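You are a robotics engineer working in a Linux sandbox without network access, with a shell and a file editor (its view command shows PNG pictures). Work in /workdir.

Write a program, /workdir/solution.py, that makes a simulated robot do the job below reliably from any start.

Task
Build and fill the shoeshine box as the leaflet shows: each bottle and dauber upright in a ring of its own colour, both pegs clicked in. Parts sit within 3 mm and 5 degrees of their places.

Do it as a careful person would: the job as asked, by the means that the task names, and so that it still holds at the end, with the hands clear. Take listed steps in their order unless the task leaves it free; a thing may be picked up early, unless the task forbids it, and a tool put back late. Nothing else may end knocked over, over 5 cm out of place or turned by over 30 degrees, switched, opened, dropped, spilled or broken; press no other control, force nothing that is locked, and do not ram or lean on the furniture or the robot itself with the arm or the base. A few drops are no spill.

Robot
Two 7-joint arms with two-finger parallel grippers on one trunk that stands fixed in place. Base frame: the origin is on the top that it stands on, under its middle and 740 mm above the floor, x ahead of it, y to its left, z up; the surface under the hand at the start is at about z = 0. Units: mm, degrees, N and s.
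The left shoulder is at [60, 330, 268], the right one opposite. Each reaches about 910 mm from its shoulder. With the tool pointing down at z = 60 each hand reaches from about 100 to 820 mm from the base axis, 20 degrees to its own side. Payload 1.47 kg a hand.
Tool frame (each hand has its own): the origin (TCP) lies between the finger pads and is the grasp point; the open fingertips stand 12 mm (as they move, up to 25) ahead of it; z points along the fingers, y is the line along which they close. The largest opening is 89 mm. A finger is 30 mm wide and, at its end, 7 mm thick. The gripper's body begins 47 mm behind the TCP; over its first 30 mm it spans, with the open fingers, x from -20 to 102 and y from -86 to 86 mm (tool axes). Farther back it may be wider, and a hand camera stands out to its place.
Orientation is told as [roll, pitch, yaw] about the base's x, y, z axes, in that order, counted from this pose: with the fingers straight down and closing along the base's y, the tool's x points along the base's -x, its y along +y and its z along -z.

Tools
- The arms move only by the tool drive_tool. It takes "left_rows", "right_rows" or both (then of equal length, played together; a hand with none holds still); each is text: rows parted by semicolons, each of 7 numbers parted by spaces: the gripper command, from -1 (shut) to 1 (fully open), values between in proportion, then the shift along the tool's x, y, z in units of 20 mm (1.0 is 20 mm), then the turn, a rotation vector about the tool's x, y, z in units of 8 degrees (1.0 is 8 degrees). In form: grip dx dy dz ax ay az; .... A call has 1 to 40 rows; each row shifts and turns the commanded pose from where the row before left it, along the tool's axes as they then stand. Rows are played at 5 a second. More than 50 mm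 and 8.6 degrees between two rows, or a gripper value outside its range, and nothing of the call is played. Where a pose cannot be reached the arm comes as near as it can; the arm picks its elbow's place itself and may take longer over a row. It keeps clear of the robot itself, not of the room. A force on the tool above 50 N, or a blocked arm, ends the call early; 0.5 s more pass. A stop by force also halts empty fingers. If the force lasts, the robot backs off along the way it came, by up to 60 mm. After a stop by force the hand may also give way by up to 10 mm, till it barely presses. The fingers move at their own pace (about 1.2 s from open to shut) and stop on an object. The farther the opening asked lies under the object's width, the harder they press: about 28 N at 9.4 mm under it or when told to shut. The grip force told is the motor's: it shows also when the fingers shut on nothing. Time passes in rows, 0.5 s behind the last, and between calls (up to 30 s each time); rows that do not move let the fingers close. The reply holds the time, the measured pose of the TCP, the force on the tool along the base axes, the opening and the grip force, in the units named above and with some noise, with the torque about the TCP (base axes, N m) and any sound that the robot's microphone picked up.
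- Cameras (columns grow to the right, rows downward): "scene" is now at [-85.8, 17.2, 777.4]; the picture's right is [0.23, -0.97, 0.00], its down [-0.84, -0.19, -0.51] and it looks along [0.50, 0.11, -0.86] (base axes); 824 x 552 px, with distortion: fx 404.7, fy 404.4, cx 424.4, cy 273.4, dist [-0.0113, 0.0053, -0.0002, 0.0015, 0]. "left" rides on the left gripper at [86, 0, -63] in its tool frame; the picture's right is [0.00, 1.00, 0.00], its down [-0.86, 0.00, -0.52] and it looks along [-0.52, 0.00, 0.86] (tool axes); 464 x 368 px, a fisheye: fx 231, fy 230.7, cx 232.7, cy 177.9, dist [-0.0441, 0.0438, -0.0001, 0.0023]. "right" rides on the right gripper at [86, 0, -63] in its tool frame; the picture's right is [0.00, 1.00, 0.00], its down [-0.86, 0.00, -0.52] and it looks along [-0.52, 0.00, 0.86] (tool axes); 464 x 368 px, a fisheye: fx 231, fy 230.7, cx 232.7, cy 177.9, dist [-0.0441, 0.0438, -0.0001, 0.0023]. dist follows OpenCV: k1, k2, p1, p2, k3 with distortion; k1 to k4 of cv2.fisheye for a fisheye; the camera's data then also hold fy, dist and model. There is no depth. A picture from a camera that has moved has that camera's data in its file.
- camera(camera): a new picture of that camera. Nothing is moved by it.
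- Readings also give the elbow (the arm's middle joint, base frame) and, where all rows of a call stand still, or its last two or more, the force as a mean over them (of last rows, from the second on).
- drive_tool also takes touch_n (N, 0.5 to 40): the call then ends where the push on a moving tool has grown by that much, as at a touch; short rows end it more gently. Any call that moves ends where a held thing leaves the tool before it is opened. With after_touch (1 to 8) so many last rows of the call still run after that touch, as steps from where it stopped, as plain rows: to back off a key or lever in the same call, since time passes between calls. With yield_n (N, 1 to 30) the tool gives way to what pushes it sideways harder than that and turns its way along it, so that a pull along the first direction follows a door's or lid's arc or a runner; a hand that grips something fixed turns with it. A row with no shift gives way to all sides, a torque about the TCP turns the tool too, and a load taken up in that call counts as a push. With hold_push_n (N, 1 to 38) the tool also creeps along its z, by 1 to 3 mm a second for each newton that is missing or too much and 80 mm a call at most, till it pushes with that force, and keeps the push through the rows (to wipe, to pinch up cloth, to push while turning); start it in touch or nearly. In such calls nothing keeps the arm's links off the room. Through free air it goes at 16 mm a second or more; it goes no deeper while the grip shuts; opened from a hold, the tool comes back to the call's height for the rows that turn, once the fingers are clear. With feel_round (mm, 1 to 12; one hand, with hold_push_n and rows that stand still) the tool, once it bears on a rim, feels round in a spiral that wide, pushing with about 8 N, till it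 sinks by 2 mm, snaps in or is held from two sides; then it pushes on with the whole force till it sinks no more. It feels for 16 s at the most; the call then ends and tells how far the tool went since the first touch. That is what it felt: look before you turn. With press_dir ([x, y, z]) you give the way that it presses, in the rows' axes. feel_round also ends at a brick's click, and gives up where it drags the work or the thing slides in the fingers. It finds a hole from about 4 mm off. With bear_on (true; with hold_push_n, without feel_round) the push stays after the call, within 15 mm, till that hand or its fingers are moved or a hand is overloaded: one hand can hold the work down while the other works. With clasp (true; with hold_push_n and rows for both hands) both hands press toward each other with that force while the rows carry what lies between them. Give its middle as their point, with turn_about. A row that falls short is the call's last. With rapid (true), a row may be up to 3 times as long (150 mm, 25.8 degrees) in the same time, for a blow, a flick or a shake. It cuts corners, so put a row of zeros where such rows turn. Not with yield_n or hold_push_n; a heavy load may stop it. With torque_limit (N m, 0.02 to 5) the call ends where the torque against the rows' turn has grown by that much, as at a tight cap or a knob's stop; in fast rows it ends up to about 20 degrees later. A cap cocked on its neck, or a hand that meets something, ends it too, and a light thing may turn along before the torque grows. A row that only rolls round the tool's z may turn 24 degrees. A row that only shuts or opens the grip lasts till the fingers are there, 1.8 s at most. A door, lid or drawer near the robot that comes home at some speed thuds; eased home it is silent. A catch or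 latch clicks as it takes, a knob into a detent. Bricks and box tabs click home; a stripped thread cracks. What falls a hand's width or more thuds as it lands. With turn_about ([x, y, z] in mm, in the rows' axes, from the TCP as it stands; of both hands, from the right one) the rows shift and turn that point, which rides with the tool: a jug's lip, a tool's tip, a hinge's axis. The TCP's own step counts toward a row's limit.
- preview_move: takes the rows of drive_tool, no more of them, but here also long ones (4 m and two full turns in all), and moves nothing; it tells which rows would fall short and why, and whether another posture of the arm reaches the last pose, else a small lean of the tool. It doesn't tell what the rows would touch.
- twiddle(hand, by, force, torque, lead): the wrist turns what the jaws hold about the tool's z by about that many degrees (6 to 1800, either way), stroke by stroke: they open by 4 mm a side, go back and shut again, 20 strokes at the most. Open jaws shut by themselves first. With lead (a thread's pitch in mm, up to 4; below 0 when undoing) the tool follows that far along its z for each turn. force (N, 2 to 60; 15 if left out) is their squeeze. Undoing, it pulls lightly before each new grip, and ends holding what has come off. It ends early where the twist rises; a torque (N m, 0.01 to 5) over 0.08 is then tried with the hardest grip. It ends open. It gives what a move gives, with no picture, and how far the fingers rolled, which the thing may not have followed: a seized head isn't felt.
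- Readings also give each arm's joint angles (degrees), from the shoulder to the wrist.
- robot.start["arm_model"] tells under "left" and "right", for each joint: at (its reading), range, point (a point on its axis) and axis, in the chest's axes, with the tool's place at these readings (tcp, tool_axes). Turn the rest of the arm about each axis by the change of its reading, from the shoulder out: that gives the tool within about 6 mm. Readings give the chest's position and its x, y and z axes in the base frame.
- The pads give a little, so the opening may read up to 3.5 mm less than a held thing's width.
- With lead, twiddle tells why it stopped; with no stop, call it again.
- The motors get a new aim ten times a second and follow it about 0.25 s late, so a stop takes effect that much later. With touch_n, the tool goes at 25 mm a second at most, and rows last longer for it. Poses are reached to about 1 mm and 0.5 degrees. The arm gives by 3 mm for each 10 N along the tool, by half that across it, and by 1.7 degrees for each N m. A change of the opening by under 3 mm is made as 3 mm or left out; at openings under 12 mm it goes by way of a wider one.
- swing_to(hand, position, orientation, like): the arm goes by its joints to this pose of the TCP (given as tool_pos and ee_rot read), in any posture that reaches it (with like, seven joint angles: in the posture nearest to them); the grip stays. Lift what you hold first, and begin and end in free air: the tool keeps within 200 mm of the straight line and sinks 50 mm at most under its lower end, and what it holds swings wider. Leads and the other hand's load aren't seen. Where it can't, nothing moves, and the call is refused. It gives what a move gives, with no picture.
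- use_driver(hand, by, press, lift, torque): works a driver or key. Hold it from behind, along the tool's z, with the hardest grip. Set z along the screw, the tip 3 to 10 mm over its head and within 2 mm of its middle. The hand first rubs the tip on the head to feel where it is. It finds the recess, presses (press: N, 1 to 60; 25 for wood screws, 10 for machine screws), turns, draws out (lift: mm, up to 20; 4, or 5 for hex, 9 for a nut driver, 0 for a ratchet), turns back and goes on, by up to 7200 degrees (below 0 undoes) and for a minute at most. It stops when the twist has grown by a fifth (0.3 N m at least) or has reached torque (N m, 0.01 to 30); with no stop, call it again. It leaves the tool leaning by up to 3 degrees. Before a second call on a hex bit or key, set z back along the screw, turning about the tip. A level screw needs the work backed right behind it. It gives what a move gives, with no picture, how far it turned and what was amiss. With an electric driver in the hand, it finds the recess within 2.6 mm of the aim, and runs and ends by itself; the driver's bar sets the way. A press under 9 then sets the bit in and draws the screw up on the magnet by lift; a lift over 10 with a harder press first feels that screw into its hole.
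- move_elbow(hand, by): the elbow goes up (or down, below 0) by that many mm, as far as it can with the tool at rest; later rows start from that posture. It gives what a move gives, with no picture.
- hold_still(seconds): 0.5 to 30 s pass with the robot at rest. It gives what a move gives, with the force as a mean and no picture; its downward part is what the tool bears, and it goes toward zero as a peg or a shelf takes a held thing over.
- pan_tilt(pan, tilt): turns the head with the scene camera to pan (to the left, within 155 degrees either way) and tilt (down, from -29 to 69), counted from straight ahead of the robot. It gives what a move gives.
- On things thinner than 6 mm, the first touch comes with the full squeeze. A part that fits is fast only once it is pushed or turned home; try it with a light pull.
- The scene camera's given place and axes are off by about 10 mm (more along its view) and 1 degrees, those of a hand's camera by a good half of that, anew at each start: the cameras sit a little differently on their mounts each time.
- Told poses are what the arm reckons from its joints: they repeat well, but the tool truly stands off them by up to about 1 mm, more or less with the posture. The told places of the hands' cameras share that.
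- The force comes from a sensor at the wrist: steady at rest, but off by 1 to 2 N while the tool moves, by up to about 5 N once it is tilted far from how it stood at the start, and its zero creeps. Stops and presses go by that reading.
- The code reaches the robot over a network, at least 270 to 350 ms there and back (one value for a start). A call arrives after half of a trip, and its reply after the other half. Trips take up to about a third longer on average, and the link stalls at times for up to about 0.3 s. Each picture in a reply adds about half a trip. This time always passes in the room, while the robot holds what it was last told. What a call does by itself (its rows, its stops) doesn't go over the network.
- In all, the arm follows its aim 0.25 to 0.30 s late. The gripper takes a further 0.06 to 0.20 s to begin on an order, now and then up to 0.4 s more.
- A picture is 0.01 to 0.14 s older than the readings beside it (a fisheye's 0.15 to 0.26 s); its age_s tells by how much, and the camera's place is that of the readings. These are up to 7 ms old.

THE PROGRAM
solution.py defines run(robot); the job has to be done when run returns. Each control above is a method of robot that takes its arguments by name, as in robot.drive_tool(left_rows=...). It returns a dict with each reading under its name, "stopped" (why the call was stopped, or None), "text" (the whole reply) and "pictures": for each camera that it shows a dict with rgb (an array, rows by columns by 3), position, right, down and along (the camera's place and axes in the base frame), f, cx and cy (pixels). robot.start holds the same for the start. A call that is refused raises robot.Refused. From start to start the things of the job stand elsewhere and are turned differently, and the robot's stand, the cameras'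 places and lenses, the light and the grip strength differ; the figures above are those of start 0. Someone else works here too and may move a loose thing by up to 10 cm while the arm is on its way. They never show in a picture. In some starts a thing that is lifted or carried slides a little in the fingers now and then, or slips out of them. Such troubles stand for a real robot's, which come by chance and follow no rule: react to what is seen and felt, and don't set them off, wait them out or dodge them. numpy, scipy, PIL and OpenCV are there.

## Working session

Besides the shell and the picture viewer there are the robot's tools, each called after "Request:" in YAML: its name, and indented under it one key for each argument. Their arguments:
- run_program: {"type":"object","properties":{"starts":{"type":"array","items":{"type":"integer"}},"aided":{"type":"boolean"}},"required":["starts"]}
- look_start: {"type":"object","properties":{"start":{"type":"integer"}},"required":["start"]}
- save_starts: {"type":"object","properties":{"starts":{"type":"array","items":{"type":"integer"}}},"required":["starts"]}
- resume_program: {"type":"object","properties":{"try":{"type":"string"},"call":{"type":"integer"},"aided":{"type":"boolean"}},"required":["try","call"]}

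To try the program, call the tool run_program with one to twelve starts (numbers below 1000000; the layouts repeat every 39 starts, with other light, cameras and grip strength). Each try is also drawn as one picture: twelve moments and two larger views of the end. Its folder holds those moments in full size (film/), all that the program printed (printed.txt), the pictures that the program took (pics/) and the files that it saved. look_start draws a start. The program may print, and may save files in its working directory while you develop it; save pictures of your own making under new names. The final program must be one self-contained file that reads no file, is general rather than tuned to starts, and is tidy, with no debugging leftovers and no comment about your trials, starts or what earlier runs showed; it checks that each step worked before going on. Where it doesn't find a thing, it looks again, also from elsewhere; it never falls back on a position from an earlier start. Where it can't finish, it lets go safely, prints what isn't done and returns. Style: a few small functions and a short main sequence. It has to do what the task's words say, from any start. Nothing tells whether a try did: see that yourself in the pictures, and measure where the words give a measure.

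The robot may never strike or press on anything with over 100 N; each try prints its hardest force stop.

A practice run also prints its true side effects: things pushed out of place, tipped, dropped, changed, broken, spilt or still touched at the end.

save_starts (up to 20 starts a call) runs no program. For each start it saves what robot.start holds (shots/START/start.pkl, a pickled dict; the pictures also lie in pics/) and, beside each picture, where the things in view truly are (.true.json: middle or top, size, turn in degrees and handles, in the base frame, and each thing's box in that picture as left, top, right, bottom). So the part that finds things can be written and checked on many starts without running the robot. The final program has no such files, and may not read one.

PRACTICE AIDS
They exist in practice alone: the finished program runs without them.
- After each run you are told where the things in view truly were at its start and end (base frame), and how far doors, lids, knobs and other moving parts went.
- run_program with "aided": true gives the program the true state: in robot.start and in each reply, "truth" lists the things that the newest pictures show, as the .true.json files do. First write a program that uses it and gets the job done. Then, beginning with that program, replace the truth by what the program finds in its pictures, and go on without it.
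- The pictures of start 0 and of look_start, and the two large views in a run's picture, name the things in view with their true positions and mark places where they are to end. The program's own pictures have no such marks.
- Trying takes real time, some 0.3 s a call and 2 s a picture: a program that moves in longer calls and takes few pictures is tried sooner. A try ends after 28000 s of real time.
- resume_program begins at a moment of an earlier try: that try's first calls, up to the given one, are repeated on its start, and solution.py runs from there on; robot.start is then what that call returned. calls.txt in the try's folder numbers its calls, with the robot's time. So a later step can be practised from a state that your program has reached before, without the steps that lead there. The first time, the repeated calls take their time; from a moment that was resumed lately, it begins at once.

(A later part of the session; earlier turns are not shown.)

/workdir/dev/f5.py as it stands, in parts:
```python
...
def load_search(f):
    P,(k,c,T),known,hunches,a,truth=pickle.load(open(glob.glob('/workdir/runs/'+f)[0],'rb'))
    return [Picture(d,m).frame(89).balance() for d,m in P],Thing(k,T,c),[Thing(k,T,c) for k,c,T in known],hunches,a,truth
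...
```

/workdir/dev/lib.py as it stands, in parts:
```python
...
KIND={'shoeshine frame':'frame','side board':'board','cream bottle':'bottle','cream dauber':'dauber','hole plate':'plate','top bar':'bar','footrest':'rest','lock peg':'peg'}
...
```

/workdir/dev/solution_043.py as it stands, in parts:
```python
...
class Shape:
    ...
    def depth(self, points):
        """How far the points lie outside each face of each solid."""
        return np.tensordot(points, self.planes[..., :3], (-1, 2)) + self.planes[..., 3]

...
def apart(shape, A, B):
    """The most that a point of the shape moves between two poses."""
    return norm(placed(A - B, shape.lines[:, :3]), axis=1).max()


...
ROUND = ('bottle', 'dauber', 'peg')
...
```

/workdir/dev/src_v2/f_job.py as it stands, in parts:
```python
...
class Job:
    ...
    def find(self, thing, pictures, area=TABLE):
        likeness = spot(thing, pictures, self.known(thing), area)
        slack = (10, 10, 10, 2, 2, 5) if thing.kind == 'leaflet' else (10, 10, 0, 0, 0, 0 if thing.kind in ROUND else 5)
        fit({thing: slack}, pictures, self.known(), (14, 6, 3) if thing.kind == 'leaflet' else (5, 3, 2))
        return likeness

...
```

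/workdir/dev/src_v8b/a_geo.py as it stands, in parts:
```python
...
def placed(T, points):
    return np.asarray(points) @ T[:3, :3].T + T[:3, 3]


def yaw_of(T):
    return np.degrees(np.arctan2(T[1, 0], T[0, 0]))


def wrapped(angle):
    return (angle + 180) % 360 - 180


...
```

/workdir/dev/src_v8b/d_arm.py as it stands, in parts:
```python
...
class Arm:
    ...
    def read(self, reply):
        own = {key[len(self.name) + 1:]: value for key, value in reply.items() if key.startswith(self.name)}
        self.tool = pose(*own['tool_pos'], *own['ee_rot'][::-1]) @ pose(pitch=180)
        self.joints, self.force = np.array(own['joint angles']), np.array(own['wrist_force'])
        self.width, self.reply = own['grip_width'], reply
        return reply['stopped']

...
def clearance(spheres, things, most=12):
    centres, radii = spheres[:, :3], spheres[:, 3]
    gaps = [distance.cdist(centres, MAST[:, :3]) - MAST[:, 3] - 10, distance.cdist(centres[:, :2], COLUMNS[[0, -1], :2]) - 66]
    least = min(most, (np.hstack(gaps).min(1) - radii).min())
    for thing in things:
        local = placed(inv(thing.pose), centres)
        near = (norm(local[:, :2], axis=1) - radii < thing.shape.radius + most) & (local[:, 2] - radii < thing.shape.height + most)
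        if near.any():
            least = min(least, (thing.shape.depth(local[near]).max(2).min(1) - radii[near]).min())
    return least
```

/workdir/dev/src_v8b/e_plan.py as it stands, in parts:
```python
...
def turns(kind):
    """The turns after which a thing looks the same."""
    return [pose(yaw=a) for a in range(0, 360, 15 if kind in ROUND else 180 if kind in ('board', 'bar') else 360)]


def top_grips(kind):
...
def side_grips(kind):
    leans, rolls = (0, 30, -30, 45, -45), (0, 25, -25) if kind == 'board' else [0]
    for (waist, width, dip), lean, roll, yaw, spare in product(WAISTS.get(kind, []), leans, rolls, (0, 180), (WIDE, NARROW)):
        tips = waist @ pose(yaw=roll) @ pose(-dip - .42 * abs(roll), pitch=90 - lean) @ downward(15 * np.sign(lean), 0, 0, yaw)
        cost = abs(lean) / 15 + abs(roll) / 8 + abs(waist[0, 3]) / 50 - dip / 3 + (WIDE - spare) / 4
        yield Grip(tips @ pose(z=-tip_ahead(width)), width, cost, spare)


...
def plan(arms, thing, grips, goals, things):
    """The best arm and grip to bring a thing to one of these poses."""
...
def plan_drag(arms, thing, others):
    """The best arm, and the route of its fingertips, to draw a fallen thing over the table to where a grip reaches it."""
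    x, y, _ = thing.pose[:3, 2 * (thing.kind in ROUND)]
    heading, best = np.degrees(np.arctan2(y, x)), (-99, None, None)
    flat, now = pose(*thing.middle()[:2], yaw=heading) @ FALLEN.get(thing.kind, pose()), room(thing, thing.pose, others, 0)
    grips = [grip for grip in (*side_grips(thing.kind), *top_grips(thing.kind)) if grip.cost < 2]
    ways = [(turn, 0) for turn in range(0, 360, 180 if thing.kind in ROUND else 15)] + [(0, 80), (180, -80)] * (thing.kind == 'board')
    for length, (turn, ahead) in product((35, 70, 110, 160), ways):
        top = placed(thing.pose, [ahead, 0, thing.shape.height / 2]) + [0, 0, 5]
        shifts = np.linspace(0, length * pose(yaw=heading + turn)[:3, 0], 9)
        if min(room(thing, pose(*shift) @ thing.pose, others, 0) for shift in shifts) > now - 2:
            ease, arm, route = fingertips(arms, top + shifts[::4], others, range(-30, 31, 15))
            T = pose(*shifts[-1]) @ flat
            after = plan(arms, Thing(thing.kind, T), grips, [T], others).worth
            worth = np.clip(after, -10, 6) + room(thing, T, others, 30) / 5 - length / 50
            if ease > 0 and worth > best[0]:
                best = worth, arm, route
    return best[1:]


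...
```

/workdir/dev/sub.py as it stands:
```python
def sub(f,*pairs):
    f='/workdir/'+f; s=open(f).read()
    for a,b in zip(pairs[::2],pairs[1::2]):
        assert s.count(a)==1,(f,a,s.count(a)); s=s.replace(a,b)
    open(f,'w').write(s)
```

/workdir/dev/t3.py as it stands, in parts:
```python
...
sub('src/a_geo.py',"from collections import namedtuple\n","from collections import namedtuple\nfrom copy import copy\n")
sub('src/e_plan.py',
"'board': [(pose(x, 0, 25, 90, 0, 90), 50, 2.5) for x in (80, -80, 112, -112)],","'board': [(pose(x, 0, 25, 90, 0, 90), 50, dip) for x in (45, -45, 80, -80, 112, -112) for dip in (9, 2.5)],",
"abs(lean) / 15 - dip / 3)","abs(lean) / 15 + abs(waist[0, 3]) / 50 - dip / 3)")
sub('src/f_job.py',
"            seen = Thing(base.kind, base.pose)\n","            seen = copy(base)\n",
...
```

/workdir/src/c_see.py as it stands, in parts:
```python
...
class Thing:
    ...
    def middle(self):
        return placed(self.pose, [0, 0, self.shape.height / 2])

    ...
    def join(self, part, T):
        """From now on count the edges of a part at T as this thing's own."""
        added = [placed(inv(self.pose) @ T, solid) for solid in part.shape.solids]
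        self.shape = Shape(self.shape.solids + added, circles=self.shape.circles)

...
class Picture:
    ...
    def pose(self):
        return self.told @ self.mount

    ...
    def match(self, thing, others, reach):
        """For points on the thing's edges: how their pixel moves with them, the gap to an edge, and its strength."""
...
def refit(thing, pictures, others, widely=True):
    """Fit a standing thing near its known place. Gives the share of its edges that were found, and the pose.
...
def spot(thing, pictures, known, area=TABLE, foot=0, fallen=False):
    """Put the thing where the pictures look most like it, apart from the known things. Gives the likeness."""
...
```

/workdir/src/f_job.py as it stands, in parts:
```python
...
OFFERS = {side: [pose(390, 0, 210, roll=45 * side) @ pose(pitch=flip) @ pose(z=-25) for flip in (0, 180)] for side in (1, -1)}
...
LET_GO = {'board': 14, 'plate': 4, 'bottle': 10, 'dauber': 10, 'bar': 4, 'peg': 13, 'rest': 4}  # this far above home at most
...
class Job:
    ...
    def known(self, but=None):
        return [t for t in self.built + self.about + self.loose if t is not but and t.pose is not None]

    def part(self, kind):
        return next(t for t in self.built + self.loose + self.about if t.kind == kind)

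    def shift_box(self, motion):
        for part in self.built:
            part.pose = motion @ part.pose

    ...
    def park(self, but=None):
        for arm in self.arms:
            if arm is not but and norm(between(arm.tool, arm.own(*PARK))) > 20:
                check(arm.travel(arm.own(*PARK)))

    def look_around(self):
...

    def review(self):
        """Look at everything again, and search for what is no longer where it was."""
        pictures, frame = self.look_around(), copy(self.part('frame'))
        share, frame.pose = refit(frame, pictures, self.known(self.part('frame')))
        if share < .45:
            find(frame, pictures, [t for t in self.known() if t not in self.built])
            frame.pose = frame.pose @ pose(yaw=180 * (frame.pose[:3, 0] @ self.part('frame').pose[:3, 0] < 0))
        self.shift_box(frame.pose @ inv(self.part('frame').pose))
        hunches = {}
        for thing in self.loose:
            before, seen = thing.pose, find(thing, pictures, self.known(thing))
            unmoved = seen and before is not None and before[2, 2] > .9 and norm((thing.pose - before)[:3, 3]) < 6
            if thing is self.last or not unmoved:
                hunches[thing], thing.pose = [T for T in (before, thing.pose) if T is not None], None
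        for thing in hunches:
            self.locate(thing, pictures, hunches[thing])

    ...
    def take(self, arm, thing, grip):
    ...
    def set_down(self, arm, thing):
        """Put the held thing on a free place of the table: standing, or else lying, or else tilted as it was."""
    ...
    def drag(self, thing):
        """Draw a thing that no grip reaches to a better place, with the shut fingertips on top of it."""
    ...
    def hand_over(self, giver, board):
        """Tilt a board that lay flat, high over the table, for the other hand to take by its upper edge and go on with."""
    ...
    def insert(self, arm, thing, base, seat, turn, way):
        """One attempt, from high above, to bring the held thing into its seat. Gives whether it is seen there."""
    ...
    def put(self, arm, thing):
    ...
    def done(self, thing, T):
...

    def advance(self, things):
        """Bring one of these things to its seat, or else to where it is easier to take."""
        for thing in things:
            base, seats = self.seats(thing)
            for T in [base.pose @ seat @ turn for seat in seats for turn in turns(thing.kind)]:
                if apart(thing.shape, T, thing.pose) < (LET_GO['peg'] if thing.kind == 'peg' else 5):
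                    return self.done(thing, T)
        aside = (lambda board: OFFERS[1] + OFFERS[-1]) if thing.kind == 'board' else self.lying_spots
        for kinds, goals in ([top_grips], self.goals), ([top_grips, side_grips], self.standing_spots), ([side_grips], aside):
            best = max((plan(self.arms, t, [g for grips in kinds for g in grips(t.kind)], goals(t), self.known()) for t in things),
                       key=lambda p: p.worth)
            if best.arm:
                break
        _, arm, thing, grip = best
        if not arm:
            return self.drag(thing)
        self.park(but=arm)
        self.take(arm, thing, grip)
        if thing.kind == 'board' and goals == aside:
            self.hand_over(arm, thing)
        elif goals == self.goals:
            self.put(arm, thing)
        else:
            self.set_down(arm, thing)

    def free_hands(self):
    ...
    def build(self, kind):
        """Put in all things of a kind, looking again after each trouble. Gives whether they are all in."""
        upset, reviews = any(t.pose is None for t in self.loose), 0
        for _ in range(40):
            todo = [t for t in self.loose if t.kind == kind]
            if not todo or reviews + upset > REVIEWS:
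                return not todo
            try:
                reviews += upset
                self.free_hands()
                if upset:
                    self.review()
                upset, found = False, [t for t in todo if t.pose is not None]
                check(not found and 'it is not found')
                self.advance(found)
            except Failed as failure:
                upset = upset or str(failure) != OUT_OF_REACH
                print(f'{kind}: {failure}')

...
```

```bash
cd /workdir; python3 - <<'E'
import sys; sys.path.insert(0,'dev')
from sub import sub
sub('src/f_job.py','''    def review(self):
        """Look at everything again, and search for what is no longer where it was."""
        pictures, frame = self.look_around(), copy(self.part('frame'))
        share, frame.pose = refit(frame, pictures, self.known(self.part('frame')))
        if share < .45:
            find(frame, pictures, [t for t in self.known() if t not in self.built])
            frame.pose = frame.pose @ pose(yaw=180 * (frame.pose[:3, 0] @ self.part('frame').pose[:3, 0] < 0))
        self.shift_box(frame.pose @ inv(self.part('frame').pose))
        hunches = {}
''','''    def find_box(self, pictures):
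        """Fit the frame where it was, and where it is spotted afresh, and go by the better match."""
        frame, fresh = self.part('frame'), copy(self.part('frame'))
        spot(fresh, pictures, [t for t in self.known() if t not in self.built])
        fresh.pose = fresh.pose @ pose(yaw=180 * (fresh.pose[:3, 0] @ frame.pose[:3, 0] < 0))
        _, T = max((refit(guess, pictures, self.known(frame)) for guess in (frame, fresh)), key=lambda r: r[0])
        self.shift_box(T @ inv(frame.pose))

    def review(self):
        """Look at everything again, and search for what is no longer where it was."""
        pictures, hunches = self.look_around(), {}
        self.find_box(pictures)
''')
E
cat > dev/e5.py <<'E'
exec(open('/workdir/dev/f5.py').read().split("if __name__")[0])
from multiprocessing import Pool
def one(f):
    P,t,K,h,a,truth=load_search(f[14:])
    if len(P)<12: return
    F=[k for k in K if k.kind=='frame'][0]; O=[k for k in K if k is not F]
    for b in O:
        if b.kind=='board' and abs(abs(placed(inv(F.pose),b.middle())[1])-68)<3 and abs(b.pose[2,3]-12)<4: F.join(b,b.pose)
    c=[o for o in truth or [] if KIND.get(o['name'])=='frame']; c=c[0]['centre'] if c else F.middle(); out=[]
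    j=Job.__new__(Job); j.built=[F]+[k for k in O if norm(np.maximum(abs(placed(inv(F.pose),k.middle())[:2])-[142,80],0))==0 and k.kind not in('leaflet','overhang')]; j.about=[k for k in K if k not in j.built]; j.loose=[]
    y0=yaw_of(F.pose); rng=np.random.default_rng(len(f)+sum(map(ord,f))); d=rng.uniform(-60,60,2); j.shift_box(F.pose@pose(*d,yaw=rng.uniform(-10,10))@inv(F.pose)); t0=time.time(); j.find_box(P)
    return f[14:]+' n%d d%.0f e%.1f yaw%.1f %.0fs'%(len(j.built),norm(d),norm((F.middle()-c)[:2]),wrapped(yaw_of(F.pose)-y0),time.time()-t0)
if __name__=='__main__':
    fs=[f for a in sys.argv[1:] for f in sorted(glob.glob('/workdir/runs/'+a))]; fs=[f for f in fs if os.path.getsize(f)>5e6]
    last={}
    for f in fs: last[f.split('/')[3]]=f
    for r in Pool(2).imap(one,list(last.values())): r and print(r,flush=True)
E
timeout 570 python3 dev/e5.py '044*/search*' '039*/search*' '040*/search*'
```

```text
044_start317/search643_plate.pkl n3 d68 e0.7 yaw-0.1 37s
039_start195/search527_rest.pkl n15 d39 e0.8 yaw0.0 31s
039_start202/search391_redbottle.pkl n7 d55 e1.0 yaw0.0 35s
039_start207/search749_rest.pkl n15 d39 e0.6 yaw-0.0 28s
039_start210/search225_board.pkl n2 d73 e0.1 yaw-0.0 28s
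039_start211/search795_peg.pkl n14 d10 e0.3 yaw0.0 29s
039_start224/search168_plate.pkl n3 d10 e0.8 yaw0.0 36s
039_start227/search451_peg.pkl n14 d48 e0.4 yaw0.0 31s
039_start229/search475_rest.pkl n15 d39 e0.6 yaw0.0 23s
039_start231/search212_brownbottle.pkl n5 d58 e0.3 yaw0.0 36s
040_start235/search836_reddauber.pkl n11 d42 e0.2 yaw0.0 33s
040_start236/search930_bluedauber.pkl n13 d66 e0.3 yaw0.0 33s
040_start239/search866_bluedauber.pkl n11 d30 e0.9 yaw-0.0 38s
040_start240/search871_blackdauber.pkl n11 d55 e0.1 yaw-0.0 30s
040_start242/search615_bluedauber.pkl n9 d18 e0.5 yaw-0.0 32s
040_start244/search952_reddauber.pkl n11 d56 e0.4 yaw-0.0 36s
040_start247/search933_bluedauber.pkl n11 d24 e0.4 yaw0.0 38s
040_start250/search923_peg.pkl n14 d13 e1.1 yaw0.0 33s
040_start253/search984_bluedauber.pkl n10 d45 e1.3 yaw-0.0 33s
040_start257/search915_peg.pkl n14 d48 e0.6 yaw0.0 28s
040_start260/search789_reddauber.pkl n9 d46 e0.6 yaw-0.0 39s
040_start264/search907_peg.pkl n14 d78 e1.0 yaw-0.0 36s
```

```bash
cd /workdir; python3 - <<'E'
import sys; sys.path.insert(0,'dev')
from sub import sub
sub('src/f_job.py','''    def advance(self, things):
        """Bring one of these things to its seat, or else to where it is easier to take."""
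        for thing in things:
            base, seats = self.seats(thing)
            for T in [base.pose @ seat @ turn for seat in seats for turn in turns(thing.kind)]:
                if apart(thing.shape, T, thing.pose) < (LET_GO['peg'] if thing.kind == 'peg' else 5):
                    return self.done(thing, T)
        aside = (lambda board: OFFERS[1] + OFFERS[-1]) if thing.kind == 'board' else self.lying_spots
        for kinds, goals in ([top_grips], self.goals), ([top_grips, side_grips], self.standing_spots), ([side_grips], aside):
            best = max((plan(self.arms, t, [g for grips in kinds for g in grips(t.kind)], goals(t), self.known()) for t in things),
                       key=lambda p: p.worth)
            if best.arm:
                break
        _, arm, thing, grip = best
        if not arm:
            return self.drag(thing)
        self.park(but=arm)
        self.take(arm, thing, grip)
        if thing.kind == 'board' and goals == aside:
            self.hand_over(arm, thing)
        elif goals == self.goals:
            self.put(arm, thing)
        else:
            self.set_down(arm, thing)
''','''    def seated(self, thing):
        """The pose of the free seat in which this thing already is, if there is one."""
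        base, seats = self.seats(thing)
        homes = [base.pose @ seat @ turn for seat in seats for turn in turns(thing.kind)]
        near = LET_GO['peg'] if thing.kind == 'peg' else 5
        return next((T for T in homes if apart(thing.shape, T, thing.pose) < near), None)

    def advance(self, kind, things):
        """Bring one of these things to its seat, or else to where it is easier to take."""
        for thing in things:
            if (home := self.seated(thing)) is not None:
                return self.done(thing, home)
        top, side = [*top_grips(kind)], [*side_grips(kind)]
        aside = (lambda _: OFFERS[1] + OFFERS[-1], self.hand_over) if kind == 'board' else (self.lying_spots, self.set_down)
        courses = (top, self.goals, self.put), (top + side, self.standing_spots, self.set_down), (side, *aside)
        for grips, goals, go_on in courses:
            plans = [plan(self.arms, thing, grips, goals(thing), self.known()) for thing in things]
            _, arm, thing, grip = max(plans, key=lambda p: p.worth)
            if arm:
                self.park(but=arm)
                self.take(arm, thing, grip)
                return go_on(arm, thing)
        self.drag(thing)
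''','self.advance(found)','self.advance(kind, found)')
sub('src/d_arm.py','''        local = placed(inv(thing.pose), centres)
        near = (norm(local[:, :2], axis=1) - radii < thing.shape.radius + most) & (local[:, 2] - radii < thing.shape.height + most)
        if near.any():
            least = min(least, (thing.shape.depth(local[near]).max(2).min(1) - radii[near]).min())
''','''        shape, local = thing.shape, placed(inv(thing.pose), centres)
        near = np.maximum(norm(local[:, :2], axis=1) - shape.radius, local[:, 2] - shape.height) - radii < most
        if near.any():
            least = min(least, (shape.depth(local[near]).max(2).min(1) - radii[near]).min())
''')
sub('src/e_plan.py','''    ways = [(turn, 0) for turn in range(0, 360, 180 if thing.kind in ROUND else 15)] + [(0, 80), (180, -80)] * (thing.kind == 'board')
''','''    ways = [(turn, 0) for turn in range(0, 360, 180 if thing.kind in ROUND else 15)]
    ways += [(0, 80), (180, -80)] * (thing.kind == 'board')
''')
E
cat src/*.py | awk 'length>120' | wc -l; cat src/*.py | awk 'length>120 {print length": "$0}'; dev/build.sh log
```

```text
29
121:                 found.append(along(*[self.axis + [r * np.cos(a), r * np.sin(a), h] for r, h in ((r0, z0), (r1, z1))], 2))
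123:     'dauber': Shape(profile=[(9.6, 0), (9.6, 15.7), (11.8, 15.7), (11.8, 42), (7.2, 55), (8.6, 58), (8.6, 84), (6.1, 86)]),
127: MAST = np.vstack([rod((0, 0, 0), (0, 0, 10), 50), balls(-110, 60, -28, 28, 40, 104, 14), rod((-10, 0, 90), (-70, 0, 750), 22)])
124:         total, views = total + sample(mask * picture.like(material), pixels, cv2.INTER_LINEAR), views + sample(mask, pixels)
122:     pairs = [(layer(pictures, masks, material or thing.colour, foot + where[0], area), stencil(thing.shape, rest, *where))
126:         score = np.mean([cv2.filter2D(seen, -1, cv2.warpAffine(weights, turn, weights.shape), borderType=cv2.BORDER_REPLICATE)
126:         like = np.max([picture.like(m or thing.colour) for m, *_ in STANDING[thing.kind] + LYING.get(thing.kind, ())], axis=0)
122:         likes.append(sample(picture.like(material or thing.colour), pixels)[(sample(picture.open, pixels) > 0) & ~hidden])
122:     return np.clip(np.c_[np.min(points, 0) - margin, np.max(points, 0) + margin][:2].T, TABLE[::2], TABLE[1::2]).T.ravel()
123:     inside = sum(t.shape.contains(placed(inv(t.pose), part), margin).mean() for t, (part, margin) in product(known, parts))
125:         spot(thing, pictures, [t for t in known if not foot or t.kind not in ('frame', 'plate', 'rack')], area, foot, fallen)
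122:     for tilts in [(0, 0), (0, 180), (0, 25), (0, -25), (20, 0), (-20, 0)], [(0, 0), (0, 12), (0, -12), (0, 40), (0, -40)]:
121:         rows = [' '.join(f'{v:.5f}' for v in (self.opening / 44.5 - 1, *step[:3] / 20, *step[3:] / 8)) for step in steps]
126:     gaps = [distance.cdist(centres, MAST[:, :3]) - MAST[:, 3] - 10, distance.cdist(centres[:, :2], COLUMNS[[0, -1], :2]) - 66]
125:     for (waist, width, dip), lean, roll, yaw, spare in product(WAISTS.get(kind, []), leans, rolls, (0, 180), (WIDE, NARROW)):
127:         tips = waist @ pose(yaw=roll) @ pose(-dip - .42 * abs(roll), pitch=90 - lean) @ downward(15 * np.sign(lean), 0, 0, yaw)
122:     return clearance(moved(T, np.vstack([edges, edges * [1, 0, 0, 0] + [0, 0, thing.shape.height / 2, 0]])), others, most)
122:     """The best arm, and the route of its fingertips, to draw a fallen thing over the table to where a grip reaches it."""
123:     flat, now = pose(*thing.middle()[:2], yaw=heading) @ FALLEN.get(thing.kind, pose()), room(thing, thing.pose, others, 0)
126: OFFERS = {side: [pose(390, 0, 210, roll=45 * side) @ pose(pitch=flip) @ pose(z=-25) for flip in (0, 180)] for side in (1, -1)}
125: LET_GO = {'board': 14, 'plate': 4, 'bottle': 10, 'dauber': 10, 'bar': 4, 'peg': 13, 'rest': 4}  # this far above home at most
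122:         places = {'board': [pose(0, 68, 12), pose(0, -68, 12, 180)], 'plate': [pose(0, 0, 37.5, yaw) for yaw in (0, 180)],
124:                   'bar': [pose(0, 0, 126.5)], 'peg': [pose(x, 0, -4) for x in (-134, 134)], 'rest': [pose(0, 0, 23.5, toe)]}
122:         return [arm.look().balance() for T in views[::1 + len(views) // 5] if not (arm.travel(T) or arm.move(T, pace=25))]
123:         """Measure the held thing and, also in the earlier pictures, the part that takes it. Gives whether that is seen."""
126:         """Bring the held thing to above the easiest of these places, and count it as there. Gives whether one is in reach."""
126:         there = any(self.carry(arm, thing, spots(thing)) for spots in (self.standing_spots, self.lying_spots, self.any_spots))
123:         """Tilt a board that lay flat, high over the table, for the other hand to take by its upper edge and go on with."""
124:         aside = (lambda _: OFFERS[1] + OFFERS[-1], self.hand_over) if kind == 'board' else (self.lying_spots, self.set_down)
1383 solution.py
```

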